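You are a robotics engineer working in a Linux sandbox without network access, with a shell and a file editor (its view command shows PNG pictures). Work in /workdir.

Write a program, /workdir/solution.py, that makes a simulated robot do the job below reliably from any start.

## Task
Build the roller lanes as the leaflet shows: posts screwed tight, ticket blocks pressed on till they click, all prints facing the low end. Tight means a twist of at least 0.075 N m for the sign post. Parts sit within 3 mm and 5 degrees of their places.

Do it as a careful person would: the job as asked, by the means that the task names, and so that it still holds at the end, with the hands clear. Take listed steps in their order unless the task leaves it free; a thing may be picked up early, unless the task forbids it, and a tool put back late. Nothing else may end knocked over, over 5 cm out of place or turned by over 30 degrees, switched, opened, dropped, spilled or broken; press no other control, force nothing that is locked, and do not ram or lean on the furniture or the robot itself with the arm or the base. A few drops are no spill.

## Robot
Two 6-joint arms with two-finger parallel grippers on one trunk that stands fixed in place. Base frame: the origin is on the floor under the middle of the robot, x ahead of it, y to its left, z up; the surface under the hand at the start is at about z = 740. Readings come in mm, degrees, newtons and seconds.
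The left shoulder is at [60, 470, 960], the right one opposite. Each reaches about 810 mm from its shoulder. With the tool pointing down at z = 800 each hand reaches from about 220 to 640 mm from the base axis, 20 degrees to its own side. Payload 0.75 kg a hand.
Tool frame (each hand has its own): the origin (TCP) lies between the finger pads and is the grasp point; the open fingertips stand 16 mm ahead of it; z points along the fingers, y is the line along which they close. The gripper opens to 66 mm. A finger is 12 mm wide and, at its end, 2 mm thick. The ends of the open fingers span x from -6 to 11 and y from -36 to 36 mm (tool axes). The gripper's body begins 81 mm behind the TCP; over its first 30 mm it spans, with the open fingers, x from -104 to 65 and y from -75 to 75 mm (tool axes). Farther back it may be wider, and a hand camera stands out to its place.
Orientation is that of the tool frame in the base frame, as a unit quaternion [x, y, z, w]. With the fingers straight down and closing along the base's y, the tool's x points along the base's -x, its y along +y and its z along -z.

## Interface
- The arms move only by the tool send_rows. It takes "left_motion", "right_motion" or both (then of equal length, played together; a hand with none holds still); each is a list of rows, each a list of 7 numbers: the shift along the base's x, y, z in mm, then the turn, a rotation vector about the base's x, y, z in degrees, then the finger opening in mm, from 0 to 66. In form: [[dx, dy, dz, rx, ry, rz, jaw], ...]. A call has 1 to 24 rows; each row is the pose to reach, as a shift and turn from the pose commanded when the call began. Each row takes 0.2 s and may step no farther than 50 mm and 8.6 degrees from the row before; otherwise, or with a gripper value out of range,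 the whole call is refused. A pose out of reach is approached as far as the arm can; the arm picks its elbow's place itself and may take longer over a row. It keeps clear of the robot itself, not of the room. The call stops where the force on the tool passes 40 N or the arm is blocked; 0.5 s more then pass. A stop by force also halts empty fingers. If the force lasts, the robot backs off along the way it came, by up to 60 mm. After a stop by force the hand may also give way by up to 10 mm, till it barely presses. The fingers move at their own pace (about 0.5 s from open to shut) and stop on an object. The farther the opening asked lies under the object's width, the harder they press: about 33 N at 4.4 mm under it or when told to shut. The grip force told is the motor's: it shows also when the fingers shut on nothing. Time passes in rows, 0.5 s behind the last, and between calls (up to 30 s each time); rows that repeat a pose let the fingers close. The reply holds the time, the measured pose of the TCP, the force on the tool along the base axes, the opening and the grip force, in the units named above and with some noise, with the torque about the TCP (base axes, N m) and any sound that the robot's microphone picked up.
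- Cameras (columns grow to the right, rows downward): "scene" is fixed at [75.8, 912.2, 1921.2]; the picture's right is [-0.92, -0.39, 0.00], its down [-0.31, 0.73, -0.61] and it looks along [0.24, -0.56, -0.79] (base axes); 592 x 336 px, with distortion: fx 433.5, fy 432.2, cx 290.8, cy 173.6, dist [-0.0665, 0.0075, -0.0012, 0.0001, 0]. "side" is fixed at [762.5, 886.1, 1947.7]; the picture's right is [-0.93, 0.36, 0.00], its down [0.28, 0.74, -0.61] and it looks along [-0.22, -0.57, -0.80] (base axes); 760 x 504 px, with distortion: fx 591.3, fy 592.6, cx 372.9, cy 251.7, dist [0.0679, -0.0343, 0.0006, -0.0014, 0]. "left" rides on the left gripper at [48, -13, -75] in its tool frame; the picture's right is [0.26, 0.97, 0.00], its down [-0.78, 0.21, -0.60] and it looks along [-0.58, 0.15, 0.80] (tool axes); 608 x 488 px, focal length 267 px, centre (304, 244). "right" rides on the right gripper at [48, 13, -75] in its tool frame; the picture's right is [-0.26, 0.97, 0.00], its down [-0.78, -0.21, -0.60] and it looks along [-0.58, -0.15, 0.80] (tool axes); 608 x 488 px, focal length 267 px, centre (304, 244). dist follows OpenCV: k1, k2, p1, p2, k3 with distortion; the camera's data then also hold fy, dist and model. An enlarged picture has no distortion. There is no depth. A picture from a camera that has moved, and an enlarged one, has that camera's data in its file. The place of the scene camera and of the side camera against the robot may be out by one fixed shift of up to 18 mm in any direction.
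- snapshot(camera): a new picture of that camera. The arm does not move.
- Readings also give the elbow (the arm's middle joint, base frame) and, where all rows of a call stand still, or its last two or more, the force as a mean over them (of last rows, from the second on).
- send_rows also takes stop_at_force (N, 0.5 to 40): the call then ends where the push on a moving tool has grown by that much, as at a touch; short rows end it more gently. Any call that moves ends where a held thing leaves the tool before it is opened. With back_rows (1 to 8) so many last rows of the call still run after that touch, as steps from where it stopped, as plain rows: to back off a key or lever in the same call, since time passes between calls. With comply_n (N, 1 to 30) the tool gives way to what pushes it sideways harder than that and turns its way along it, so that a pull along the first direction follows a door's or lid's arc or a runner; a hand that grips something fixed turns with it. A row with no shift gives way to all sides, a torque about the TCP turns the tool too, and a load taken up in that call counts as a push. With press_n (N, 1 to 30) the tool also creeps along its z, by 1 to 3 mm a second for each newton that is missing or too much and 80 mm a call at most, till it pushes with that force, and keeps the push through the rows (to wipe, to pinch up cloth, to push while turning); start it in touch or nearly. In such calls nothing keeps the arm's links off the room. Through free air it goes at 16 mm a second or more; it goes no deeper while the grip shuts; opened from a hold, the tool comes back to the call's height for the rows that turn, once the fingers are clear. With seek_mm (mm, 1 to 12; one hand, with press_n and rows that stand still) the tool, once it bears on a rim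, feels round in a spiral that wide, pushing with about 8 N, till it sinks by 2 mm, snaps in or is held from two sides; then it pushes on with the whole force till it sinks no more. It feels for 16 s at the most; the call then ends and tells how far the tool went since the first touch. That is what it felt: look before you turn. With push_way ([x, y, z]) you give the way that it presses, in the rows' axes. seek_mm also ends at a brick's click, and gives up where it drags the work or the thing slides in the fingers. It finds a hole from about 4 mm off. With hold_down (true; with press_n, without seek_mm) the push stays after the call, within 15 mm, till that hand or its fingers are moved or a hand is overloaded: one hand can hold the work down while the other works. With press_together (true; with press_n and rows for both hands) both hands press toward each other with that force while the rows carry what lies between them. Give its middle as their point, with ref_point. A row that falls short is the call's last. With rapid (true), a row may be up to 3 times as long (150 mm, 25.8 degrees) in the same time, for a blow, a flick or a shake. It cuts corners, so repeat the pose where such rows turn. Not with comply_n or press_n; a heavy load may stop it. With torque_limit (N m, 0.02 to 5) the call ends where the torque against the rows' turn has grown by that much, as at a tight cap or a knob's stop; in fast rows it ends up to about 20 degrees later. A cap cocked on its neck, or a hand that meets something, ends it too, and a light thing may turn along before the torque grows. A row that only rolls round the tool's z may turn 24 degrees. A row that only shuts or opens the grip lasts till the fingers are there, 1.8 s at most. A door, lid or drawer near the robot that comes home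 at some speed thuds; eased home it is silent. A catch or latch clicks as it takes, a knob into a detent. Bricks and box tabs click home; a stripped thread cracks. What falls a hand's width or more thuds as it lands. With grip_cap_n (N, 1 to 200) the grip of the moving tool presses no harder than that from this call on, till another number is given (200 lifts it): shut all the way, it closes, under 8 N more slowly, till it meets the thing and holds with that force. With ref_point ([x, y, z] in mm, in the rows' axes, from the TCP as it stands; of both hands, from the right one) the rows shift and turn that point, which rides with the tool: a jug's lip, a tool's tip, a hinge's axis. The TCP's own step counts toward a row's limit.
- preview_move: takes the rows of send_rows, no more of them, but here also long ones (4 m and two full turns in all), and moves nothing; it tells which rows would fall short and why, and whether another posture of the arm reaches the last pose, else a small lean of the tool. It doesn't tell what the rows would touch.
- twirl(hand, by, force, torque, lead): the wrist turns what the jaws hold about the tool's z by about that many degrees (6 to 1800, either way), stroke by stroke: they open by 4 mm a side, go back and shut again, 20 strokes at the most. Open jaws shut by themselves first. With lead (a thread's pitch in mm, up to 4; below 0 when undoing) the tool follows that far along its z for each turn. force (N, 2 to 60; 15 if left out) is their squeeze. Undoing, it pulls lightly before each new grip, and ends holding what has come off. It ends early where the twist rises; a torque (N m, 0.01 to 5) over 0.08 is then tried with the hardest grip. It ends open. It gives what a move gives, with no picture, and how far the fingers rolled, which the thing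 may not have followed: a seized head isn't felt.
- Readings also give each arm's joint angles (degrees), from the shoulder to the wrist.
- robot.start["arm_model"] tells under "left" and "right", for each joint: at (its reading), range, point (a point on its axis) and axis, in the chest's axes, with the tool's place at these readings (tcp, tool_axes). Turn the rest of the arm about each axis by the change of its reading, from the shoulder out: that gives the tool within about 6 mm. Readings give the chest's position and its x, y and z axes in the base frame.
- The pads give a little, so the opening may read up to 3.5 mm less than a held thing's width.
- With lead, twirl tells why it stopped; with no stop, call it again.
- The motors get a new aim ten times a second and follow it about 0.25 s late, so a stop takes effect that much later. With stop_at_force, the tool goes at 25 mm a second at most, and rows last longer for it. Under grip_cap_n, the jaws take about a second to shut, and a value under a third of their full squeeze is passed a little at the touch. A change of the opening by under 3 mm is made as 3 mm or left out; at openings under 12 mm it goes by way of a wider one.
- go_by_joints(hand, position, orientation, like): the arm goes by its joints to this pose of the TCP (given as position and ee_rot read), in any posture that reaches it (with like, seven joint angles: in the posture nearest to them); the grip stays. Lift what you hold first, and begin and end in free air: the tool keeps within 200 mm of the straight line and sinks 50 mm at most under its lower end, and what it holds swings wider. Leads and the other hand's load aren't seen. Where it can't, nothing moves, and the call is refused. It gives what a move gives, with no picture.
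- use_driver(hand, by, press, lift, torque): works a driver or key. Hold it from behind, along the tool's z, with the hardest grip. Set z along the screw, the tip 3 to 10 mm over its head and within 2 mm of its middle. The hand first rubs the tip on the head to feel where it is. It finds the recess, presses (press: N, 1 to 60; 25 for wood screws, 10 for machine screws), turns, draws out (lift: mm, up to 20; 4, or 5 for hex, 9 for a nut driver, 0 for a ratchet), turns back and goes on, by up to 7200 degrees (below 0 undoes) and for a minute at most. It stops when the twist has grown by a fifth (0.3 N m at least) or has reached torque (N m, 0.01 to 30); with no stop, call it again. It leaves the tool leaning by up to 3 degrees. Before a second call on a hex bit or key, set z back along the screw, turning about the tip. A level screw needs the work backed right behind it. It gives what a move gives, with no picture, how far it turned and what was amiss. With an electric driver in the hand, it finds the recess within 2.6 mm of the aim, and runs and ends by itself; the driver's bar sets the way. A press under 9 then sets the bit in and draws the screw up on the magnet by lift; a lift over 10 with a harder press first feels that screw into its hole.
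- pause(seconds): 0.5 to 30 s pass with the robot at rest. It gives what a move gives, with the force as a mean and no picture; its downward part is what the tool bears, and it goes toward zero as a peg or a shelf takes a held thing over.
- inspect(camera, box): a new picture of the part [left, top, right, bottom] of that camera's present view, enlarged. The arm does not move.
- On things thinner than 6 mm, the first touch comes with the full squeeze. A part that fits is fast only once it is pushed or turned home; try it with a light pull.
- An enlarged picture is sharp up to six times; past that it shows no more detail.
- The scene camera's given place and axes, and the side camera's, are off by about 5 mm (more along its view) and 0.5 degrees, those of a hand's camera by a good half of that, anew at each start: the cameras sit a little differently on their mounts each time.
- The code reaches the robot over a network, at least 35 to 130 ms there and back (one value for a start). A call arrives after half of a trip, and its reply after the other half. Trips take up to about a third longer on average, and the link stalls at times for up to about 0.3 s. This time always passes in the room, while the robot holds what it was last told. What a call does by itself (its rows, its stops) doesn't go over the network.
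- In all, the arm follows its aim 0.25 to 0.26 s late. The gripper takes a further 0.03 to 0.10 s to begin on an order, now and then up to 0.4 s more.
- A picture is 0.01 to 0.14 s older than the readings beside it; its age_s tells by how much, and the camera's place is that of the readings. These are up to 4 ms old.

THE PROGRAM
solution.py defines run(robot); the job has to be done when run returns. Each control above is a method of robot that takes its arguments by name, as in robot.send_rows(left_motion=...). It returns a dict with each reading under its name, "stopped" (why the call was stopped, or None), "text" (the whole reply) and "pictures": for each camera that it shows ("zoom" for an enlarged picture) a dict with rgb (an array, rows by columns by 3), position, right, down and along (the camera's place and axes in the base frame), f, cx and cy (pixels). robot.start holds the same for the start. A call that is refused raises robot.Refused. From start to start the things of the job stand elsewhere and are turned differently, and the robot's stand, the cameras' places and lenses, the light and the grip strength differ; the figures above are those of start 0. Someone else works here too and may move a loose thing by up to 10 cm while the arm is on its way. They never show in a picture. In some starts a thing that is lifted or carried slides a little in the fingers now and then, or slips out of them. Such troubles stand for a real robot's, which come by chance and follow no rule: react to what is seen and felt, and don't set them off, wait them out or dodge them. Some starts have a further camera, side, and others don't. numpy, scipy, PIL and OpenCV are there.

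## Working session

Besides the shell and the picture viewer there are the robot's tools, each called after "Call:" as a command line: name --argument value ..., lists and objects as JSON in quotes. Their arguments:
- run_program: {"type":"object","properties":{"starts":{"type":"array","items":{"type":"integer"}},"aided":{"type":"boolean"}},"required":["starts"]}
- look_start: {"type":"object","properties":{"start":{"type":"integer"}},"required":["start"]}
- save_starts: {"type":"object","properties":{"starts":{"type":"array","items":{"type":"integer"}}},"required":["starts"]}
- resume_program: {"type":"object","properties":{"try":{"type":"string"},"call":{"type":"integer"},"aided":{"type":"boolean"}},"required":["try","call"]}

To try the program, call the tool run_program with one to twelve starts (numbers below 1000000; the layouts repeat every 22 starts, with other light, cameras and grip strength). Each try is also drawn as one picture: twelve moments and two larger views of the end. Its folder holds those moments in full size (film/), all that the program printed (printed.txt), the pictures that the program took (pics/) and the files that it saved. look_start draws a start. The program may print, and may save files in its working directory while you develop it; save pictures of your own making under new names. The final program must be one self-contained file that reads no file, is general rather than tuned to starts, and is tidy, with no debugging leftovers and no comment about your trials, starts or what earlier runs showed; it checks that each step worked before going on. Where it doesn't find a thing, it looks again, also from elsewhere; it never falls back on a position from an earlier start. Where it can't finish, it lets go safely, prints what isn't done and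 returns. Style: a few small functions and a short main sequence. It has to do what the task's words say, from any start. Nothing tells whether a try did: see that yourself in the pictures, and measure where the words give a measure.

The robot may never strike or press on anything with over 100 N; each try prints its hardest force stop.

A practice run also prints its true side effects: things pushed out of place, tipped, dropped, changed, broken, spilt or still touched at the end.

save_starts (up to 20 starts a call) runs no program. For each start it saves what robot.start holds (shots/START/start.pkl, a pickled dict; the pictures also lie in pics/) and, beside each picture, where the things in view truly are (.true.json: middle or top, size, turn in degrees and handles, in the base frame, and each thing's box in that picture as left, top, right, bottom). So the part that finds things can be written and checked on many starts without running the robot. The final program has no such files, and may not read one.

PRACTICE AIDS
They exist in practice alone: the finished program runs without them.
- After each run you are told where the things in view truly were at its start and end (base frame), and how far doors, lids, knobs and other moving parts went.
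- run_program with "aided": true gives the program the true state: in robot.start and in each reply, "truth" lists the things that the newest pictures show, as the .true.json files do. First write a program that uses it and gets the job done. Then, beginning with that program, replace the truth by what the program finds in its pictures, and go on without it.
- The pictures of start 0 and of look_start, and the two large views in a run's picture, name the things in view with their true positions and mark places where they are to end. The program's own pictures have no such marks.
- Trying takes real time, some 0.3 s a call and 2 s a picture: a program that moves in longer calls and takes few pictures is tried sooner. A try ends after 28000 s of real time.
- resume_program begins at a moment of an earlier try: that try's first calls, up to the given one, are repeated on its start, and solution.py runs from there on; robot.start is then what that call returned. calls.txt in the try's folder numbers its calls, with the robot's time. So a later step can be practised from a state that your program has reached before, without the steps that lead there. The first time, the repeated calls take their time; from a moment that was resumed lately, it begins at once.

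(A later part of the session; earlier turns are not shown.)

```bash
cd /workdir; cat src/d_arm.py src/c_parts.py dev/common.py dev/stoptest.py
```

```text
# ---------------------------------------------------------------- arms

ELBOW, FOREARM, HAND = np.array([59.55, 0.0, 300.0]), 300.0, 199.7
FRICTION = np.array([0.18, 1.1, 0.45, 0.15, 0.22, 0.2])
SOFTNESS = np.array([0.38, 0.38, 0.15, 0.9, 0.3, 0.9])
JOINT_PACE = np.array([8, 2.5, 4, 15, 15, 15])
LOWEST, HIGHEST = np.array([-60, -60, 14, -115, 14, -172]), np.array([140, 71.5, 170, 115, 123, 172])
REACH = 603.0
KNUCKLES = np.array([(-100, 0, -100, 1), (60, 0, -90, 1), (0, 70, -95, 1), (0, -70, -95, 1), (0, 0, -200, 1)])
TRUNK, TRUNK_GAP = np.array([-14, 116, 715]), 247


def spin(axis, degrees):
    c, s = np.cos(np.radians(degrees)), np.sin(np.radians(degrees))
    return np.array([[c, 0, s], [0, 1, 0], [-s, 0, c]] if axis == "y" else [[c, -s, 0], [s, c, 0], [0, 0, 1]])


class Arm:
    """One arm: its kinematics, its calibration and moves that allow for sag and friction."""

    def __init__(self, robot, side):
        self.robot, self.side = robot, side
        self.sign = 1 if side == "left" else -1
        self.shoulder = np.array([60.0, 470.0 * self.sign, 960.0])
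        self.home = pointing((330, 470 * self.sign, 1060), 0)
        self.offsets, self.mount_error, self.mounts, self.mishaps = np.zeros(6), np.zeros(6), [], []
        self.band, self.slack = FRICTION.copy(), np.array([0, -0.6, 0, 0, 0, 0.0])
        self.take(robot.start)
        self.aim = self.read + self.sag(self.read) + self.band * self.slack
        self.jaw, self.wood, self.snapped = 66.0, None, False

    def chain(self, q):
        """The tool's pose, the joints' axes and points on them."""
        base = spin("z", -self.sign * q[0])
        elbow = self.shoulder + base @ spin("y", q[1]) @ ELBOW
        fore = base @ spin("y", q[1] + q[2])
        wrist = elbow + FOREARM * fore[:, 2]
        hand = fore @ spin("z", -self.sign * q[3]) @ spin("y", q[4])
        tool = pose(wrist + HAND * hand[:, 2], hand @ spin("z", -self.sign * q[5]))
        axes = [-self.sign * UP, base[:, 1], base[:, 1], -self.sign * fore[:, 2], hand[:, 1], -self.sign * hand[:, 2]]
        return tool, np.array(axes), np.array([self.shoulder, self.shoulder, elbow, wrist, wrist, wrist])

    def forward(self, q):
        return self.chain(q)[0]

    def jacobian(self, q):
        tool, axes, points = self.chain(q)
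        return np.vstack([np.radians(np.cross(axes, tool[:3, 3] - points).T), axes.T])

    def stretch(self, tool):
        return length(tool[..., :3, 3] - HAND * tool[..., :3, 2] - self.shoulder)

    def joints(self, tool):
        x, y, z = (tool[..., :3, 3] - HAND * tool[..., :3, 2] - self.shoulder).T
        upper, kink = length(ELBOW), np.arctan2(ELBOW[0], ELBOW[2])
        bend = np.arccos(np.clip((x * x + y * y + z * z - upper ** 2 - FOREARM ** 2) / (2 * upper * FOREARM), -1, 1))
        lift = np.arctan2(np.hypot(x, y), z) - np.arctan2(FOREARM * np.sin(bend), upper + FOREARM * np.cos(bend))
        bearing = np.arctan2(y, x)
        rest = Rotation.from_euler("YZ", -np.stack([lift + bend, bearing], -1)).as_matrix() @ tool[..., :3, :3]
        twist, roll = np.arctan2(rest[..., 1, 2], rest[..., 0, 2]), np.arctan2(rest[..., 2, 1], -rest[..., 2, 0])
        tilt, way = np.arccos(np.clip(rest[..., 2, 2], -1, 1)), -self.sign
        return np.degrees(np.stack([way * bearing, lift - kink, bend + kink, way * twist, tilt, way * roll], -1))

    def spare(self, tool):
        """How far a pose lies inside the arm's range and off the trunk, in mm or in degrees of a joint."""
        q, stretch = self.joints(tool) - self.offsets, self.stretch(tool)
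        gap = length((abs(KNUCKLES @ np.swapaxes(tool, -1, -2))[..., :3] - TRUNK).clip(0)).min(-1) - TRUNK_GAP
        return np.min([np.minimum(q - LOWEST, HIGHEST - q).min(-1), REACH - stretch, stretch - 200, gap], 0)

    def sag(self, q):
        _, _, points = self.chain(q)
        elbow, wrist = length(points[2:4, :2] - self.shoulder[:2])
        return np.array([0, -0.0028 * wrist - 0.0002 * elbow, -0.001 * (wrist - elbow), 0, 0, 0])

    def take(self, reply):
        self.reply, self.width = reply, reply[self.side + "_width"]
        self.force = np.array(reply[self.side + "_force"])
        q = np.delete(reply[self.side + "_joint angles"], 2)
        told = pose(reply[self.side + "_position"], Rotation.from_quat(reply[self.side + "_ee_rot"]).as_matrix())
        model, weight = self.forward(q), np.repeat([10.0, 14.0], 3)
        miss = np.r_[told[:3, 3] - model[:3, 3], turn_of(told @ inverse(model))]
        jac = self.jacobian(q) * weight[:, None]
        self.read = q + np.linalg.solve(jac.T @ jac + np.eye(6) / 0.04 ** 2, jac.T @ (miss * weight))

    @property
    def tool(self):
        return self.forward(self.read + self.offsets)

    place = tool

    @property
    def lens(self):
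        """The camera's pose in the tool frame."""
        told = np.mean(self.mounts[:12], axis=0)
        return stepped(pose(told[:3], told[3:]), self.mount_error)

    def rows(self, aims):
        """Takes as many joint aims off a list as one call can play, and gives their rows."""
        start = last = self.forward(self.aim)
        rows = []
        while aims and len(rows) < 22:
            self.aim = aims.pop(0)
            goal = self.forward(self.aim)
            parts = int(max(length(goal[:3, 3] - last[:3, 3]) / 48, length(turn_of(goal @ inverse(last))) / 8.3)) + 1
            for row in (between(last, goal, (k + 1) / parts) for k in range(parts)):
                rows.append(np.r_[row[:3, 3] - start[:3, 3], turn_of(row @ inverse(start)), self.jaw].tolist())
            last = goal
        return rows

    def heed(self, reply):
        self.take(reply)
        self.snapped |= "snap" in reply["text"]
        if reply["stopped"]:
            self.slack = np.zeros(6)
            self.aim = self.read + self.sag(self.read)
            raise Trouble("the %s arm was stopped: %s" % (self.side, reply["stopped"]))

    def send(self, aims):
        aims = list(aims)
        while aims:
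            self.heed(self.robot.send_rows(**{self.side + "_motion": self.rows(aims)}))

    def effort(self, q, force, point):
        """How far the joints' aims must lead for the hand to push with a force at a point of the tool."""
        tool, axes, points = self.chain(q)
        return SOFTNESS * (np.cross(axes, carry(tool, point) - points) @ force) / 1000

    def aims(self, path, push=None, point=(0, 0, 0)):
        """The aims that lead the arm along true joint angles, pushing with a force if one is given."""
        last, aims = self.read, []
        for q in path:
            q = q - self.offsets
            self.slack = np.clip(self.slack + (q - last) / 0.06, -1, 1)
            aims.append(q + self.sag(q) + self.band * self.slack + (0 if push is None else self.effort(q, push, point)))
            last = q
        return aims

    def follow(self, path, push=None, point=(0, 0, 0)):
        """Follows true joint angles; in free air the end reading corrects the account of the aim."""
        before = self.read
        self.send(self.aims(path, push, point))
        if push is None:
            loose = np.clip((self.aim - self.read - self.sag(self.read)) / self.band, -1, 1)
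            self.slack = np.where((abs(self.read - before) > 0.12) & (abs(self.slack) > 0.99), self.slack, loose)
            self.aim = self.read + self.sag(self.read) + self.band * self.slack

    def line(self, goal, pace=25.0, push=None, point=(0, 0, 0)):
        start = self.tool
        rows = max(length(goal[:3, 3] - start[:3, 3]) / pace, length(turn_of(goal @ inverse(start))) / 6,
                   *abs(self.joints(goal) - self.joints(start)) / JOINT_PACE)
        self.follow([self.joints(between(start, goal, s)) for s in eased(rows)], push, point)

    def swing(self, *goals, pace=35.0):
        """Goes through some poses, straight in its joints."""
        start, path = self.read + self.offsets, []
        for end in map(self.joints, goals):
            marks = [self.forward(q) for q in np.linspace(start, end, 6)]
            rows = sum(max(length(b[:3, 3] - a[:3, 3]) / pace, length(turn_of(b @ inverse(a))) / 7.5)
                       for a, b in zip(marks, marks[1:]))
            path += [start + s * (end - start) for s in eased(max(rows, *abs(end - start) / JOINT_PACE))]
            start = end
        self.follow(path)

    def miss(self, goal, point=(0, 0, 0)):
        return carry(goal, point) - carry(self.tool, point)

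    def approach(self, goal, point=(0, 0, 0), within=0.5, tries=8, way=-UP):
        """Comes to a pose one way with all joints' play taken up, anew till a point of the tool is in line."""
        q = self.joints(goal)
        run = q - self.joints(shifted(goal, -9 * way))
        ways = np.where(run < 0, -1, 1)
        run = ways * np.maximum(abs(run), [0.5, 0.5, 0.8, 1, 1, 1])
        aim = q - self.offsets + self.sag(q)
        for n in range(tries):
            self.send([aim - share * run + self.band * ways * (1 if share < 1 else -1)
                       for share in (1, 1, 0.7, 0.4, 0.15, 0)])
            self.slack = 1.0 * ways
            miss = self.miss(goal, point)
            if length(np.cross(miss, way)) < within * (1 + n / 10) and abs(miss @ way) < 1.5:
                break
            aim = aim + (q - self.offsets - self.read) / (n + 1.5)

    def advance(self, start, goal, pace):
        """Goes on from one pose to the next with the lead that the aim has now."""
        path = np.array([between(start, goal, s) for s in eased(length((goal - start)[:3, 3]) / pace)])
        self.send(self.aim + self.joints(path) - self.joints(start))

    def press(self, force, point=(0, 0, 0)):
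        """Pushes with about this force from where the hand stands."""
        lead = self.effort(self.read, force, point)
        aim = self.read + self.sag(self.read) + lead + self.band * np.clip(lead / 0.2, -1, 1)
        self.send(np.linspace(self.aim, aim, 5)[1:])

    def relax(self):
        self.slack = np.zeros(6)
        self.send(np.linspace(self.aim, self.read + self.sag(self.read), 3)[1:])

    def grip(self, jaw):
        if jaw != self.jaw:
            self.jaw = float(np.clip(jaw, 0, 66))
            self.send([self.aim] * (1 if jaw else 2))


def eased(rows):
    """Shares of a move, with a soft start and end."""
    if rows <= 0.3:
        return [1.0]
    count = int(np.ceil(rows)) + 2
    speed = np.minimum(np.minimum(np.arange(1, count + 1) / 2, np.arange(count, 0, -1) / 3), 1)
    return np.cumsum(speed) / speed.sum()




# ---------------------------------------------------------------- the gripper and the parts

@lru_cache(maxsize=64)
def fingers(opening):
    tip = np.vstack([corners((-4, 10), (-1, 2.5), [17]), corners((-16, 21), (5, 22), [-40])])
    root = np.vstack([corners((-17.5, 16), (4, 15), [-18]), corners((-19.5, 22), (5.5, 27), [-38]),
                      corners((-17, 26), (6, 25), [-42]), corners((-17, 26), (7.5, 25), [-55]),
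                      corners((-17, 22), (9.5, 27), [-72])])
    return Shape([(part + [0, opening / 2, 0]) * [1, side, 1] for part in (tip, root) for side in (-1, 1)])


def rail_top():
    points = [(-105, 53), (-102.5, 55.5), (-99, 55.5), (-96.5, 53), (-96.5, 5), (-91.5, 5), (-91.5, 53),
              (-89, 55.5), (-83, 55.5)]
    for y, z in AXLES:
        points += [(y - 6, z + 13.5), (y - 3.5, z + 11), (y - 3.5, z - 3), (y + 3.5, z - 3), (y + 3.5, z + 11),
                   (y + 6, z + 13.5)]
    return points + [(102.5, 46.5), (105, 44)]


DECK_TOP, HOLDER_TOP, TRAY_TOP = TABLE + 21.0, TABLE + 16.0, TABLE + 6.0
LANES, RAIL_LINES, STUD_LINE, PIN_LINE, STOP_LINE = (-48, 48), (-96, 0, 96), 126, -127, -94
AXLES = [(-60 + 48 * k, 18 + 5 * k) for k in range(4)]

STUD, PIN = round_part((4, 0), (4, 10.5), (3, 11.5)), round_part((4, 0), (4, 10), (2.5, 14))
DECK = sum([rectangle((x - 5.5, x + 5.5), ys, 0) for x in RAIL_LINES for ys in ((37.5, 82.5), (-79.5, -50.5))]
           + [peg.at(flat(x, y, 0)) for peg, y in ((STUD, STUD_LINE), (PIN, PIN_LINE)) for x in LANES],
           box((-112, 112), (-140, 140), (-18, 0)))
HOLDER = box((-20, 240), (-110, 110), (-16, 0))
RIBS = Shape([corners((-92, 92), (-95, 95), (0, 8.9))])
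TRAY = box((-100, 100), (-125, 125), (0, 6)) + RIBS
RAIL = comb(8, rail_top(), 0)
POST = round_part((7.5, 0), (7.5, 100)) + round_part((4, 100), (4, 115.5), (2.5, 119))
STOP = box((-46, 46), (-2, 2), (0, 60)) + box((-39, 39), (-4.4, 4.4), (38.2, 45.8))
ROLLER = (round_part((9.5, -38.5), (11, -37), (11, 37), (9.5, 38.5))
          + round_part((3, 38.5), (3, 46)) + round_part((3, -46), (3, -38.5))).at(pose(by=(0, 90, 0)))
LABEL = (loop([(-27.4, -9, 1.8), (27.4, -9, 1.8), (27.4, -9, 30), (-27.4, -9, 30)])
         + lines([((-27.4, -9, 10.4), (-7.2, -9, 10.4)), ((-7.2, -9, 8.4), (27.4, -9, 8.4))]))
SEAM = corners((-30, 30), (-9, 9), [10])[[0, 1, 3, 2]]
BLOCK = box((-30, 30), (-9, 9), (0, 32)) + LABEL + lines(zip(SEAM, SEAM[1:])) + loop(ring(4.3, 0))
HEADER = sum([loop(ring(4.3, z) + [x, 0, 0]) for x in LANES for z in (0, 14)],
             box((-95, 95), (-14, -10), (0, 50)) + box((-95, 95), (-10, 10), (0, 14)))
import pickle, time, os, traceback
np.set_printoptions(precision=2, suppress=True, linewidth=200)
LOG=[]
out=open('out.txt','w')
CALLS=[0]; T0=time.time()
def say(*a): print(*a,file=out,flush=True)
def slim(r): return {a:b for a,b in r.items() if a not in('pictures','truth','arm_model')}
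def state(A,tag=''):
    r=A.reply; say(tag,'F',A.force,'M',r[A.side+'_torque'],'w',A.width,r[A.side+'_grasp_force'],r['stopped'] or '',words(r))
def words(r):
    return ' | '.join(l for l in r['text'].split('\n') if not l.startswith(('left_','right_','chest','truth','clock','stopped: None','right joints allow','left joints allow')))[:400]
SHOWN=[0]; LIMIT=[8]; BENCH=[None]
def show(views,things,hiders=()):
    ims=[]
    for view in views:
        im=(255*(view.rgb[:,:,::-1]/255.)**.75).astype(np.uint8)
        for shape,where in things:
            P,D=view.samples(shape,where,hiders,6)
            for u in view.pixels(carry(inverse(view.camera)@where,P)): cv2.circle(im,(int(u[0]*16),int(u[1]*16)),12,(0,0,255),-1,cv2.LINE_AA,4)
        ims.append(cv2.resize(im,(im.shape[1]*488//im.shape[0],488)))
    LOG.append(dict(kind='show',n=SHOWN[0]+1,places=[w for _,w in things]))
    SHOWN[0]+=1; cv2.imwrite('s%03d.jpg'%SHOWN[0],np.hstack(ims)); say('    [s%03d]'%SHOWN[0])
_snap=snap
def snap(A,box=None,tag=''):
    v=_snap(A,box)
    LOG.append(dict(kind='pic',side=A.side,read=A.read.copy(),width=A.width,tag=tag,n=SHOWN[0]+1,pic=dict(rgb=cv2.imencode('.jpg',v.rgb,[1,97])[1],f=v.focal,cx=v.centre[0]+.5,cy=v.centre[1]+.5,**dict(zip(('right','down','along','position'),(A.forward(A.read)@pose(A.mounts[-1][:3],A.mounts[-1][3:]))[:3].T))))); return v
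START=os.getcwd().split('start')[-1]
class Spy:
    def __init__(s,robot): s.robot=robot; s.start=robot.start; s.Refused=robot.Refused; s.last=robot.start
    def __getattr__(s,name):
        def call(**k):
            CALLS[0]+=1; r=s.last=getattr(s.robot,name)(**k); w=words(r)
            if name=='send_rows' and w: say('    <%d>'%CALLS[0],w)
            return r
        return call
NAMES={'post':'sign post','rail':'side rail','roller':'roller','stop':'front stop','header':'header sign','yellow block':'block','orange block':'block'}
def audit(B,tag):
    if 'truth' not in B.robot.start or not B.things: return
    T=B.robot.snapshot(camera='scene')['truth']; D=[t for t in T if t['name']=='lane deck']
    if not D: return say('  AUDIT no deck')
    d=B.one('deck').place; yaw=D[0]['yaw']; d2=flat(*D[0]['centre'][:2],DECK_TOP,yaw)
    say('  AUDIT deck',step_of(inverse(d)@d2),[(t['name'],carry(inverse(d2),t['centre']).round().tolist(),(t['yaw']-yaw+90)%360-90,t['tilt']) for t in T if NAMES.get(tag,'?') in t['name'] and abs(carry(inverse(d2),t['centre'])[:2]).max()<145])
def census(B):
    if 'truth' not in B.robot.start or not B.things: return
    T=B.robot.snapshot(camera='scene')['truth']; d=inverse(B.one('deck').place); odd=[]
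    for t in T:
        own=[x for x in B.things if NAMES.get(x.kind.name,'?') in t['name'] and x.kind.entry]
        if own and (m:=min(length(x.middle-t['centre']) for x in own))>14: odd.append('%s %d,%d,%d (deck %d,%d,%d) yaw %d tilt %d off %d'%(t['name'],*t['centre'],*carry(d,t['centre']),t['yaw'],t['tilt'],m))
    say('  CENSUS',len(T),odd); LOG.append(dict(kind='truth',n=SHOWN[0]+1,truth=T))
def checkpoint(B,tag=''):
    robot=B.robot
    audit(B,tag) if tag not in('stock','deck') else census(B)
    if 'clock' not in robot.last: robot.pause(seconds=0.5)
    say('== call',CALLS[0],'clock',robot.last['clock'],'real %.0f'%(time.time()-T0),tag); keep=[(A.reply,) for A in B.arms]
    B.robot=None
    for A in B.arms: A.robot=None; A.reply=None
    things=B.things; index=lambda f:None if f is None else f.side if isinstance(f,Arm) else things.index(f)
    d=dict(calls=CALLS[0],arms=[dict(A.__dict__) for A in B.arms],bench={k:v for k,v in B.__dict__.items() if k not in('arms','things')},things=[(t.kind.name,index(t.fixture),{k:v for k,v in t.__dict__.items() if k not in('kind','shape','fixture')}) for t in things])
    pickle.dump(d,open('/workdir/tmp/ck/%s_%.2f.pkl'%(START,robot.last['clock']),'wb')); pickle.dump(d,open('ck%04d.pkl'%CALLS[0],'wb'))
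    B.robot=robot
    for A,(r,) in zip(B.arms,keep): A.robot=robot; A.reply=r
def save(B,name):
    things=B.things; index=lambda f:None if f is None else f.side if isinstance(f,Arm) else things.index(f)
    pickle.dump(dict(calls=CALLS[0],arms=[{k:v for k,v in A.__dict__.items() if k not in('robot','reply')} for A in B.arms],bench={k:v for k,v in B.__dict__.items() if k not in('arms','things','robot')},things=[(t.kind.name,index(t.fixture),{k:v for k,v in t.__dict__.items() if k not in('kind','shape','fixture')}) for t in things]),open(name,'wb'))
_find_stray=find_stray
def find_stray(B,*a):
    save(B,'stray%03d.pkl'%(SHOWN[0]+1)); return _find_stray(B,*a)
def restore(B,d):
    for A,own in zip(B.arms,d['arms']): A.__dict__.update({k:v for k,v in own.items() if k not in('robot','reply')})
    B.__dict__.update({k:v for k,v in d['bench'].items() if k!='robot'}); B.things=[Thing(KINDS[n],None) for n,_,_ in d['things']]
    for t,(_,f,own) in zip(B.things,d['things']): t.__dict__.update(own); t.fixture=None if f is None else B.arms[f=='right'] if isinstance(f,str) else B.things[f]
    CALLS[0]=d['calls']
def setup(robot):
    B=Bench(robot); name='/workdir/tmp/ck/%s_%.2f.pkl'%(START,robot.start['clock'])
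    if robot.start['clock']>0: restore(B,pickle.load(open(name,'rb'))); return B
    look_over(B); return B
def main(robot):
    B=Bench(robot); fresh=robot.start['clock']>0
    if fresh: restore(B,pickle.load(open('/workdir/tmp/ck/%s_%.2f.pkl'%(START,robot.start['clock']),'rb')))
    total=0; BENCH[0]=B
    while B.troubles<4 and total<LIMIT[0]:
        try:
            if not fresh: look_over(B)
            fresh=False; build(B); say('DONE troubles',total); print('DONE',total); return
        except (Trouble,robot.Refused) as t:
            say('TROUBLE',t,[(f.name,f.lineno) for f in traceback.extract_tb(t.__traceback__)][1:]); B.troubles+=1; total+=1; fresh=False
            for A in B.arms: show([snap(A)],[])
            census(B); save(B,'tr%04d.pkl'%CALLS[0])
    give_up(B); say('GAVE UP'); print('GAVE UP')
_take=Arm.take
def take(self,reply):
    _take(self,reply)
    if hasattr(self,'aim'): LOG.append(dict(kind='take',side=self.side,aim=self.aim.copy(),read=self.read.copy(),r=slim(reply),call=CALLS[0]))
Arm.take=take
def run(robot):
    try: main(Spy(robot))
    except Exception: say(traceback.format_exc()); print(traceback.format_exc()[-300:])
    finally: pickle.dump(LOG,open('log.pkl','wb'))
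def peek(A,name):
    if 'truth' in A.robot.start:
        T=A.robot.snapshot(camera='scene')['truth']; say('      TRUE',[(t['centre'],t['yaw'],t['tilt']) for t in T if t['name']==name])
_undone=undone
def undone(B): return [s for s in _undone(B) if s[0].name in('rail','stop')]
def check_unit(B): pass
def hemmed_in(B,t): return False
class Out(Exception): pass
_insert=insert; _let_go=let_go
def no_go(arm,relief): raise Out()
def insert(B,thing,seat,aside):
    global let_go
    if thing.kind.name=='stop' and not getattr(thing,'tried',0):
        arm=thing.fixture; thing.tried=1
        for dx in (2.2,-2.2,3.5,-3.5,0):
            say('TRIAL',dx); let_go=no_go; keep=[]
            _sf=sight_fixture
            def sf(*a): keep.append(thing.local); return _sf(*a)
            globals()['sight_fixture']=sf
            try: _insert(B,thing,seat,(dx,0))
            except Out:
                thing.local,thing.fixture=keep[0],arm
                audit(B,'stop'); arm.relax(); arm.line(shifted(arm.tool,60*UP),pace=5)
            finally: let_go=_let_go; globals()['sight_fixture']=_sf
            audit(B,'rail')
    return _insert(B,thing,seat,aside)
```

```bash
cd /workdir; cat src/j_bench.py
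```

```text
# ---------------------------------------------------------------- knowing the table

SEATS = {"holder": {"rail": [flat(x, 0, 0) for x in (0, 50, 100)], "post": [flat(x, 40, 0) for x in (160, 215)],
                    "stop": [flat(185, y, -12) for y in (-35, -85)]},
         "deck": {"post": [flat(x, STUD_LINE, 0) for x in LANES], "rail": [flat(x, 0, 0) for x in RAIL_LINES],
                  "roller": [flat(x, *axle) for axle in AXLES for x in LANES],
                  "yellow block": [flat(LANES[0], PIN_LINE, 0)], "orange block": [flat(LANES[1], PIN_LINE, 0)],
                  "stop": [flat(x, STOP_LINE, 6) for x in LANES], "header": [flat(0, STUD_LINE, 100)]}}
COUNTS = {"deck": 1, "mat": 1, "holder": 1, "yellow block": 1, "orange block": 1, "header": 1, "roller": 8,
          "rail": 3, "post": 2, "stop": 2}
SURVEY = [(270, 430, 0), (420, 430, 0), (500, 420, 22), (480, 150, 22), (410, 160, 0), (270, 150, 0)]
HEADINGS = (0, 0, 20, -20, 10)


class Bench:
    """The two arms and all that is known of the table."""

    def __init__(self, robot):
        self.robot, self.arms = robot, [Arm(robot, "left"), Arm(robot, "right")]
        self.things, self.lost, self.ground, self.table, self.troubles = [], {}, TABLE, None, 0

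    def other(self, arm):
        return self.arms[arm is self.arms[0]]

    def nearer(self, thing):
        return min(self.arms, key=lambda arm: length(arm.shoulder - thing.middle))

    def all(self, name):
        return [thing for thing in self.things if thing.kind.name == name]

    def one(self, name):
        for thing in self.all(name):
            return thing
        raise Trouble("the %s is not to be seen" % name)

    def seats(self, fixture):
        """A fixture's seats in the leaflet's order, the far ones of a step first: kind, seat and what is in it."""
        for name, seats in SEATS[fixture.kind.name].items():
            parts = [thing for thing in self.all(name) if thing.fixture is fixture]
            for seat in sorted(seats, key=lambda seat: -(fixture.place @ seat)[0, 3]):
                there = (part for part in parts if abs(part.local - seat)[:3, 3].max() < 1)
                yield KINDS[name], seat, next(there, None)

    def by_deck(self, thing):
        return DECK.distance(carry(inverse(self.one("deck").place), [thing.middle]))[0] < 40

    def forget(self, thing):
        self.things.remove(thing)
        self.lost[thing.kind.name] = thing.middle

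    def held(self, arm):
        return next((thing for thing in self.things if thing.fixture is arm), None)

    def lying(self, *without):
        return [thing for thing in self.things if thing not in without and thing.fixture not in (*self.arms, *without)]

    def loose(self):
        return [thing for thing in self.things if thing.kind.entry and not thing.fixture]

    def relief(self, *without):
        return Relief(self.lying(*without), self.ground)

    def hiders(self, near, *without):
        return [(thing.shape, thing.place) for thing in self.lying(*without) if length(thing.middle - near) < 200]

    def whole(self, fixture, *without):
        """A fixture's shape with all that sits in it."""
        return sum((thing.shape.at(thing.local) for thing in self.things
                    if thing.fixture is fixture and thing not in without), fixture.shape)

    def bulk(self, arm):
        """Points on a hand and on what it holds, in the tool frame."""
        loads = [carry(thing.local, thing.shape.cloud[::2]) for thing in self.things if thing.fixture is arm]
        return np.vstack([fingers(round(arm.width)).cloud[::3], PALM_POINTS, *loads])

    def go(self, arm, goal):
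        other = self.other(arm)
        aloft = [(thing.shape, thing.place) for thing in self.things if thing.fixture is other]
        aloft.append((hand(round(other.width)), other.tool))
        travel(arm, goal, Relief(self.lying(), self.ground, aloft), self.bulk(arm))

    def park(self, arm):
        if length(arm.miss(arm.home)) > 30:
            self.go(arm, arm.home)


def snap(arm, part=None):
    reply = arm.robot.inspect(camera=arm.side, box=list(part)) if part else arm.robot.snapshot(camera=arm.side)
    return View(arm, reply["pictures"]["zoom" if part else arm.side])


def level(where, z):
    return flat(*where[:2, 3], z, yaw_of(where))


def viewpoint(arm, target, heading, lean, toward, distance):
    """A tool pose whose camera sees a target over the finger tips."""
    tool = pointing((0, 0, 0), heading, lean, toward)
    return shifted(tool, target - tool[:3, :3] @ (arm.lens[:3, 3] + distance * unit([-0.32, 0.08 * arm.sign, 1])))


def tour(bench, poses):
    """Pictures from some poses for each arm, while the other one keeps away."""
    views = []
    for arm in bench.arms:
        bench.park(bench.other(arm))
        for tool in poses(arm):
            bench.go(arm, tool)
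            views.append(snap(arm).behind(bench.held(arm)))
    return views


def overview(bench):
    """Pictures of the whole table, from other headings when a trouble persists."""
    heading = HEADINGS[bench.troubles]
    return tour(bench, lambda arm: [raised(arm, pointing((x, arm.sign * y, 1090), heading, lean), 0)
                                    for x, y, lean in SURVEY])


def table_in(views):
    """The cells that show wood, and those of the whole table top."""
    wood = mosaic(views, ["wood"], TABLE) > 0.5
    return wood, filled(np.argwhere(patches(wood, 14, 16000))[:, ::-1])


def round_about(arm, deck):
    """Ten unlike poses from which an arm's camera sees the deck."""
    draws = np.random.default_rng(2).uniform((-50, -50, -200, 0, -110, 230), (50, 50, 70, 35, 20, 400), (1500, 6))
    tools = (viewpoint(arm, deck[:3, 3] + (x, y, 0), arm.sign * heading, lean, arm.sign * toward, distance)
             for x, y, heading, lean, toward, distance in draws)
    tools = (tool for tool in tools if tool[2, 3] > 930 and tool[0, 3] < 600 and arm.spare(tool) > 8)
    return sorted(itertools.islice(tools, 10), key=lambda tool: arm.joints(tool)[5])


def look_round(bench, point):
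    spot = flat(*point[:2], DECK_TOP)
    return tour(bench, lambda arm: [raised(arm, tool, 70) for tool in round_about(arm, spot)[::2]])


def learn_arms(bench, views):
    """Calibrates both arms on the deck, which some first views show."""
    outline = carry(KINDS["deck"].rests[0], DECK.cloud)
    deck = level(best_cover(mosaic(views, KINDS["deck"].colours, DECK_TOP) * table_in(views)[1], outline)[1], DECK_TOP)
    views, free = tour(bench, lambda arm: round_about(arm, deck)), (20, 20, 20, 5, 5, 5)
    for steps in (flat_lattice(48, 29, 8, 5), flat_lattice(12, 9, 2, 3)):
        fits = [best_fit([view], DECK, deck, [steps], free, reaches=(16, 10, 6, 4, 3, 2, 2)) for view in views]
        turned = [Fit([view], DECK, fit.place @ flat(0, 0, 0, 180), free, (4, 3, 2)) for view, fit in zip(views, fits)]
        say("  flip", sum(fit.count for fit in fits), sum(fit.count for fit in turned), np.array([fit.share for fit in fits]))
        if sum(fit.count for fit in turned) > sum(fit.count for fit in fits):
            fits, deck = turned, deck @ flat(0, 0, 0, 180)
        sights = [sight_of(view, fit) for view, fit in zip(views, fits) if fit.share > 0.6]
        if min(sum(view.arm is arm for view, _, _ in sights) for arm in bench.arms) < 3:
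            raise Trouble("the deck is not to be seen")
        deck = calibrate(bench.arms, sights, deck)


def take_stock(bench, views):
    """Finds the fixtures, the loose parts and, as rising ground, whatever else stands on the table.

    It gives the finds that are in doubt.
    """
    wood, bench.table = table_in(views)
    free, ground, doubtful = bench.table, heights([]), []
    bench.things = [thing for thing in bench.things if thing.fixture or thing.kind.name in ("deck", "holder")]
    for name, count in COUNTS.items():
        kind, known = KINDS[name], bench.all(name)
        if name == "yellow block":
            strange = patches(free * ~wood * (grown(ground, 10) == TABLE), 60, 20000)
            bench.ground = TABLE + 2 * CELL * cv2.distanceTransform(strange, cv2.DIST_L2, 3)
            free = bench.table * (1 - grown(strange, 6))
        if name in ("deck", "holder"):
            find_fixture(bench, views, kind, free * (ground == TABLE))
        elif count > len(known):
            taken = heights([thing for thing in bench.lying() if thing.kind.name != "mat"]) > TABLE
            hiders = [(thing.shape, thing.place) for thing in bench.lying()]
            for score, place in locate(views, kind, kind.shape, count - len(known), free * ~taken, ground, hiders):
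                thing = Thing(kind, place)
                unsure = score < SURE or (name in bench.lost and bench.by_deck(thing))
                (doubtful if unsure and kind.entry else bench.things).append(thing)
        if name in ("deck", "mat", "holder"):
            ground = heights(bench.all(name), ground)
    return doubtful


def find_fixture(bench, views, kind, free):
    if not bench.all(kind.name):
        bench.things.append(Thing(kind, np.eye(4)))
        if kind.name == "holder":
            bench.things += [Thing(part, seat, bench.things[-1]) for part, seat, _ in bench.seats(bench.things[-1])]
    fixture = bench.one(kind.name)
    places = locate(views, kind, bench.whole(fixture), 1, free, heights([]), ())
    if not places:
        raise Trouble("the %s is not to be seen" % kind.name)
    fixture.local = level(places[0][1], DECK_TOP if kind.name == "deck" else HOLDER_TOP)


def find_stray(bench, views, kind, doubtful, near):
    """Looks for a missing part among doubtful finds, in the empty seats and on top of the things near by."""
    things, free = bench.lying(), bench.table * (grown(bench.ground, 30) == TABLE) * near
    hiders = [(thing.shape, thing.place) for thing in things]
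    homes = [Thing(kind, seat, fixture) for fixture in map(bench.one, SEATS)
             for part, seat, there in bench.seats(fixture) if part is kind and not there]
    homes += [thing for thing in doubtful if thing.kind is kind and thing not in things]
    found = [make_out(views, kind, [thing.place], hiders) for thing in homes]
    for _ in range(2):
        if guesses := hunt(views, kind, things, free):
            found.append(make_out(views, kind, guesses, hiders))
            things.append(Thing(kind, found[-1][1]))
    score, place = max(found, key=lambda find: find[0], default=(0, np.eye(4)))
    say("  stray", kind.name, "%.2f" % score, carry(place, kind.middle), np.array([score for score, _ in found]))
    show(sorted(views, key=lambda view: len(view.samples(kind.shape, place, hiders)[0]))[-2:], [(kind.shape, place)], hiders)
    if score > LIKELY - 0.04 * max(bench.troubles - 1, 0):
        seated = (home for home in homes if kind.sits(place, home.place))
        bench.things.append(next(seated, Thing(kind, place, stray=True)))


def find_missing(bench, views, doubtful):
    """Looks for missing parts from all sides: first round where they were last seen, then everywhere."""
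    for name, count in COUNTS.items():
        if KINDS[name].entry and count > len(bench.all(name)):
            lost = bench.lost.get(name) if bench.troubles < 3 else None
            more = look_round(bench, bench.one("deck").middle if lost is None else lost)
            near = lost is None or length((GRID - lost)[..., :2]) < 220
            for _ in range(count - len(bench.all(name))):
                find_stray(bench, views + more, KINDS[name], doubtful, near)


def wider_view(bench, view, shape, place):
    """A picture from a pose near by that shows more of a shape; the hand comes back after it."""
    arm, here, trial = view.arm, view.tool, copy(view)

    def worth(tool):
        trial.read = arm.joints(tool) - arm.offsets
        shown = min(len(trial.samples(shape, place)[0]), 450)
        return shown - length((tool - here)[:3, 3]) / 2 - 4 * length(turn_of(tool @ inverse(here)))

    tools = [shifted(here, step[:3] + 80 * UP) @ pose(by=step[3] * Y)
             for step in lattice((80, 80, 25, 20), (3, 3, 2, 3))]
    relief, bulk = bench.relief(), bench.bulk(arm)
    tools = [tool for tool in tools if arm.spare(tool) > 3 and relief.room(carry(tool, bulk)) > 25]
    bench.go(arm, max(tools, key=worth, default=here))
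    view = snap(arm).behind(bench.held(arm))
    bench.go(arm, here)
    return view


def sight_fixture(bench, view, fixture):
    """A fixture's pose as a hand's camera shows it, which cancels the arm's own error there."""
    shape, views = bench.whole(fixture), [view.behind(bench.held(view.arm))]
    if len(views[0].samples(shape, fixture.place)[0]) < 220:
        views.insert(0, wider_view(bench, views[0], shape, fixture.place))
    lattices = flat_lattice(9, 9, 2, 3), flat_lattice(21, 17, 7, 9)
    fit = best_fit(views, shape, fixture.place, lattices, (2, 2, 2, 0.6, 0.6, 0.8))
    say("  fixture", fixture.kind.name, len(views), "%.2f" % fit.share, fit.count, step_of(inverse(fixture.place) @ fit.place))
    show(views, [(shape, fit.place)])
    if fit.share < 0.4:
        raise Trouble("the %s is not where it was" % fixture.kind.name)
    if len(views) > 1:
        fit = Fit(views[1:], shape, fit.place, (1, 1, 1, 0.05, 0.05, 0.05))
    fixture.local = level(fit.place, fixture.local[2, 3])
    return fit.place


def sight_part(views, thing, hiders, spread=(4, 4, 2.5, 1.5, 1.5, 4)):
    """The pose of a loose part, or of one in the other hand."""
    guess = flat(*thing.middle, yaw_of(thing.place))
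    shape = thing.shape.at(inverse(guess) @ thing.place)
    fit = best_fit(views, shape, guess, [flat_lattice(10, 11, 8, 5)], spread, hiders, (8, 5, 3, 2, 2))
    say("  part", thing.kind.name, "%.2f" % fit.share, fit.count, step_of(inverse(guess) @ fit.place))
    show(views, [(shape, fit.place)], hiders)
    if fit.share < 0.5:
        raise Trouble("the %s is not where it was" % thing.kind.name)
    return fit.place @ inverse(guess) @ thing.place


def side_view(bench, thing):
    """A picture of a held part from the other hand, and the pose of the hand that showed it; both hands come back."""
    arm, other, here = thing.fixture, bench.other(thing.fixture), thing.fixture.tool
    bench.park(other)
    other.grip(66)
    bench.go(arm, pointing((370, 30 * arm.sign, 1000), 0))
    bench.go(other, viewpoint(other, thing.middle, 80 * arm.sign, 50, 80 * arm.sign, 260))
    view, there = snap(other), arm.tool
    bench.park(other)
    bench.go(arm, here)
    return view, there


def fit_held(views, shape, tool, hiders=()):
    """The fingers centre a part, but it can slide along the pads and swing; the less so, the likelier."""
    spread = 3, 0.6, 3, 0.8, 4, 0.8
    starts = scan(views[-1], shape, tool, lattice((1.5, 2, 3, 2, 0, 0), (3, 11, 5, 7, 1, 1)), hiders, 3)
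    fits = [Fit(views, shape, start, spread, (5, 3, 2, 2), hiders) for start in starts]
    fits.append(best_fit(views, shape, tool, [lattice((10, 0, 8, 0, 14, 0), (17, 1, 9, 1, 23, 1))], spread, hiders))
    fit = max(fits, key=lambda fit: fit.count * fit.share / max(length((fit.place - tool)[:3, 3]) + 22, 25))
    return challenge(views, shape, fit, lattice((18, 0, 16, 0, 42, 0), (25, 1, 23, 1, 43, 1)), spread, hiders)


def sight_held(bench, views, thing):
    """Finds where a part really sits in the fingers; in doubt the other hand has a look as well."""
    if views[0].width < 1.2:
        raise Trouble("the %s has slipped out" % thing.kind.name)
    thing.local = stepped(np.eye(4), step_of(thing.local @ thing.grip) * [1, 0, 1, 0, 1, 0]) @ inverse(thing.grip)
    shape, tool = thing.shape.at(thing.local), views[0].tool
    fit = side = fit_held(views, shape, tool)
    say("  held", thing.kind.name, "%.2f" % fit.share, fit.count, step_of(inverse(tool) @ fit.place))
    show(views, [(shape, fit.place)])
    if fit.share < DOUBTFUL:
        view, there = side_view(bench, thing)
        side = fit_held([view], shape, there, [(hand(round(views[0].width)), there)])
        say("  side", thing.kind.name, "%.2f" % side.share, side.count, step_of(inverse(there) @ side.place))
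        show([view], [(shape, side.place)], [(hand(round(views[0].width)), there)])
        if side.share > 0.6:
            steps = lattice((4, 0, 4, 0, 0, 0), (9, 1, 9, 1, 1, 1))
            fit = best_fit(views, shape, tool @ inverse(there) @ side.place, [steps], (2, 0.6, 2, 0.8, 1, 0.8))
            say("  both", thing.kind.name, "%.2f" % fit.share, fit.count, step_of(inverse(tool) @ fit.place))
    if max(fit.share, side.share - 0.2) < 0.4:
        raise Trouble("the %s can't be made out in the hand" % thing.kind.name)
    thing.local = inverse(tool) @ fit.place @ thing.local


def examine(bench, thing):
    """Reads from close by which way round a printed part lies."""
    kind, relief, looks = thing.kind, bench.relief(), []
    pairs, scores = list(zip(kind.marks[::2], kind.marks[1::2])), 0
    for arm, heading, lean, toward in itertools.product(bench.arms, range(0, 360, 30), (0, 20, 40), range(0, 360, 45)):
        tool = viewpoint(arm, thing.middle, heading, lean, toward, 230)
        square = min(max(facing(tool @ arm.lens, thing.place, mark) for mark in pair) for pair in pairs)
        if square > 0.35 and arm.spare(tool) > 6 and relief.admits(tool, 66, 25):
            looks.append((min(square, 0.65) - strain(arm, tool) / 20, arm, tool))
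    for _, arm, tool in sorted(looks, key=lambda look: -look[0])[:40:min(len(looks) // 4 + 1, 10)]:
        bench.park(bench.other(arm))
        arm.grip(66)
        bench.go(arm, tool)
        pixel = carry(inverse(arm.lens) @ inverse(arm.tool), thing.middle)[:2] * 267 / 220 + (304, 244)
        half = 30 + 1.2 * length(kind.shape.cloud - kind.middle).max()
        view = snap(arm, np.clip([pixel - half, pixel + half], 0, (608, 488)).astype(int).ravel().tolist())
        place = sight_part([view], thing, bench.hiders(thing.middle, thing))
        pivot = np.mean([mark[0] for mark in kind.marks[:2]], 0)
        twins = [place @ about(pivot, by) for by in (0 * Z, 180 * Z, 180 * X, 180 * Y)[:2 * len(pairs)]]
        scores += np.array([marks_agree(view, kind, twin) for twin in twins])
        say("  marks", np.array(scores))
        if max(scores) > max(len(pairs) - 0.5, sorted(scores)[-2] + 1):
            thing.local, thing.examined = twins[np.argmax(scores)], True
            return
    raise Trouble("the print of the %s can't be made out" % kind.name)
```

```bash
cd /workdir; sed -n 470,535p runs/044_start102/out.txt | cut -c1-200
```

```text
  fixture deck 1 0.70 406 [-0.62  0.82  1.55  0.22  0.21  0.07]
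    [s093]
  over [ 0.08 -0.24 -1.3 ] [-0.01 -0.06 -0.  ]
    stage 49.9 [-0.1  -1.38 -2.46] [2.2 2.3 2. ]
    stage 43.3 [-0.05 -1.43 -2.76] [2.  1.9 3.7]
    stage 36.7 [ 0.52 -0.59 -1.79] [2.1 2.6 2. ]
    stage 30.1 [ 0.34 -1.11 -1.63] [-0.1  0.6  3.3]
    stage 23.4 [ 0.67 -0.71 -2.7 ] [1.2 2.2 1.3]
    stage 16.8 [ 0.63 -0.07 -2.1 ] [2.  1.3 2.2]
    stage 10.2 [-0.06 -1.12 -5.5 ] [1.2 0.2 4.7]
    stage 3.6 [ -0.42  -3.63 -11.25] [-2.2 -4.1  8.7]
  lowered [ -0.42  -3.63 -14.86] F [-2.2 -4.1  8.7] M [0.05, 0.04, 0.08] w 7.9 27.4  
    [s094]
insert right 0.6
  held stop 0.81 308 [-0.09  0.89  0.29  0.72  2.6   0.07]
    [s095]
  fixture deck 1 0.72 399 [ 0.22 -0.49  1.36  0.19  0.07 -0.07]
    [s096]
  over [0.06 0.11 1.  ] [-0.08 -0.02 -0.03]
    stage 49.9 [ 0.18 -0.56 -1.82] [1.  1.8 3.2]
    stage 43.3 [0.99 0.53 0.54] [2.6 2.6 2.7]
    stage 36.7 [0.89 0.25 0.44] [-2.5 -2.7  2. ]
    stage 30.1 [ 0.47 -0.41 -2.2 ] [1.4 2.1 2.8]
    stage 23.4 [ 0.22 -1.02 -2.45] [1.6 2.1 3.1]
    stage 16.8 [ 0.35 -1.38 -1.84] [1.8 2.3 2.2]
    stage 10.2 [ 0.82 -0.65 -1.97] [1.5 1.4 1.7]
    stage 3.6 [ 0.73 -0.54 -1.67] [2.3 2.6 2.9]
    stage -3.0 [ 0.07 -1.64 -6.85] [ 0.1 -0.9 11.7]
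  lowered [ 0.07 -1.64 -3.85] F [ 0.1 -0.9 11.7] M [-0.32, 0.13, 0.06] w 7.9 27.1  
  fixture deck 1 0.70 611 [-0.37 -0.02  1.86  0.41  0.08  0.03]
    [s097]
  seat stop 0.78 118 [-0.29  0.19  0.78  0.1  -1.01  0.49]
    [s098]
  AUDIT deck [-3.71 -1.7   0.    0.    0.    0.94] [('front stop', [-49.0, -94.0, 36.0], 0.0, 0)]
== call 886 clock 1661.5 real 1600 stop
plan stop [ 396.91 -428.36  774.  ] 0.5 right [0 0] [  2.5   0.   49.    0.  180.    0. ]
  fixture holder 1 0.90 202 [-0.31  0.52  0.05  0.08  0.04  0.09]
    [s099]
  at grip [-0.39  0.13 -0.41]
  shut F [ 2.9 -0.1  6.4] M [-0.21, 0.18, 0.02] w 7.9 27.1  
  lifted F [-1.  -0.5 -5.7] M [0.05, -0.2, -0.06] w 7.9 26.9  
insert right 0.2
  held stop 0.79 245 [-1.    0.78 -0.68  1.34 -5.35 -0.59]
    [s100]
  fixture deck 1 0.72 541 [ 0.66 -0.66  2.36  0.53  0.65  0.03]
    [s101]
  over [-0.04  0.01 -0.21] [ 0.11 -0.26  0.11]
    stage 49.9 [ 0.12 -0.43 -1.46] [1.8 1.4 3.7]
    stage 43.3 [ 0.32 -0.86 -1.08] [0.9 2.6 3.5]
    stage 36.7 [ 0.35 -0.4  -0.52] [0.  0.7 3. ]
    stage 30.1 [ 0.25 -0.63 -1.62] [1.2 0.3 2.8]
    stage 23.4 [ 0.27 -0.33 -1.65] [1.5 2.7 2.3]
    stage 16.8 [ 0.61  0.01 -0.89] [1.1 2.3 2.6]
    stage 10.2 [ 0.09 -0.54 -0.77] [0.6 1.1 3.6]
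    stage 3.6 [ 0.74 -0.36 -1.7 ] [1.5 2.4 3.2]
    stage -3.0 [ 0.66 -0.28 -3.12] [-0.3 -1.1  4.7]
  lowered [ 0.66 -0.28 -0.12] F [-0.3 -1.1  4.7] M [-0.11, 0.15, 0.02] w 7.9 26.9  
  fixture deck 1 0.73 726 [-0.01 -0.25  2.47  0.64  0.78  0.1 ]
    [s102]
  seat stop 0.78 112 [-0.22  0.49 -3.47  0.2  -0.44  0.37]
    [s103]
  AUDIT deck [-4.37 -0.79  0.    0.    0.    0.8 ] [('front stop', [50.0, -95.0, 35.0], 180.0, 7), ('front stop', [-49.0, -94.0, 36.0], 0.0, 0)]
== call 920 clock 1719.1 real 1674 stop
  part header 0.60 216 [ -0.9  -10.49   4.52  -1.11  -0.35  -0.59]
    [s104]
  marks [-0.36  0.02]
```

```bash
cd /workdir; sed -n 560,610p runs/044_start107/out.txt | cut -c1-200
```

```text
insert right 0.2
  held stop 0.86 213 [ 0.09  0.29 -1.28 -0.4   0.16 -0.02]
    [s112]
  fixture deck 1 0.78 492 [-0.46  0.45  0.    0.44 -0.32  0.08]
    [s113]
  over [ 0.32 -0.85  0.17] [-0.05 -0.05 -0.07]
    stage 49.9 [ 0.4  -0.89 -0.07] [0.  1.8 2.7]
    stage 43.3 [ 0.83 -0.61  0.77] [1.5 1.7 3.2]
    stage 36.7 [ 0.57 -0.78  0.47] [2.  0.9 3.9]
    stage 30.1 [ 0.37 -0.82 -0.08] [1.1 1.2 3.3]
    stage 23.4 [ 1.18 -0.25 -0.16] [2.1 0.4 3.4]
    stage 16.8 [ 0.94 -0.35  0.3 ] [1.4 1.9 3.3]
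    stage 10.2 [ 0.34 -1.34 -2.47] [-1.   0.3  8.6]
    stage 3.6 [-0.09 -1.71 -4.05] [0.  0.9 9. ]
  lowered [-0.09 -1.71 -7.66] F [0.  0.9 9. ] M [-0.05, 0.24, 0.09] w 7.8 33.3  
  fixture deck 1 0.75 744 [-0.17 -0.15  1.19  0.08 -0.21  0.01]
    [s114]
  seat stop 0.78 131 [-0.29 -0.06  1.15 -0.07 -1.53 -0.7 ]
    [s115]
  AUDIT deck [-4.69 -1.96  0.    0.    0.    0.81] [('front stop', [43.0, -94.0, 40.0], 180.0, 14)]
== call 1038 clock 1903.4 real 1750 stop
plan stop [ 405.45 -484.06  774.  ] 0.4 right [0 0] [  2.5   0.   49.    0.  180.    0. ]
  fixture holder 1 0.91 202 [-0.24  0.22  0.41  0.04  0.23 -0.02]
    [s116]
  at grip [-0.35 -0.73  0.15]
  shut F [ 3.7 -1.1  7.5] M [-0.05, 0.31, 0.05] w 7.8 33.6  
  lifted F [-0.6 -0.6 -5.8] M [-0.01, -0.3, -0.07] w 7.8 33.2  
insert right 0.2
  held stop 0.82 210 [ 0.12  0.49 -1.01  0.66 -0.25  0.04]
    [s117]
  fixture deck 1 0.70 476 [0.15 0.32 0.29 0.49 0.22 0.  ]
    [s118]
  over [-0.42 -0.06  0.7 ] [-0.19 -0.04  0.11]
    stage 49.9 [ 0.77 -0.18 -0.37] [0.6 1.7 3.4]
    stage 43.3 [ 0.22 -0.92 -1.2 ] [0.8 1.9 2.7]
    stage 36.7 [ 0.85  0.13 -1.66] [1.1 2.3 2.6]
    stage 30.1 [ 0.94  0.24 -1.3 ] [ 0.3 -1.1  3.2]
    stage 23.4 [ 1.05  0.16 -0.52] [ 0.3 -1.7  2.4]
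    stage 16.8 [ 0.55 -1.08 -0.62] [0.9 1.9 3.8]
    stage 10.2 [ 0.82 -0.98 -0.96] [0.6 1.6 2.9]
    stage 3.6 [ 0.89 -1.58 -1.34] [0.5 1.6 4.5]
    stage -3.0 [ 0.7  -1.96 -5.13] [0.5 0.4 7.9]
  lowered [ 0.7  -1.96 -2.13] F [0.5 0.4 7.9] M [-0.31, 0.21, -0.04] w 7.8 33.1  
  fixture deck 1 0.69 597 [-0.5  -0.03  0.92  0.58 -0.07  0.04]
    [s119]
  seat stop 0.78 111 [0.28 0.64 3.06 0.56 0.64 0.18]
    [s120]
  AUDIT deck [-4.34 -2.24  0.    0.    0.    0.77] [('front stop', [-50.0, -93.0, 36.0], 180.0, 0), ('front stop', [45.0, -95.0, 35.0], 180.0, 6)]
== call 1075 clock 1966.3 real 1832 stop
  part header 0.99 358 [ 0.2  -2.43 -1.05 -0.34  0.28  0.29]
    [s121]
```

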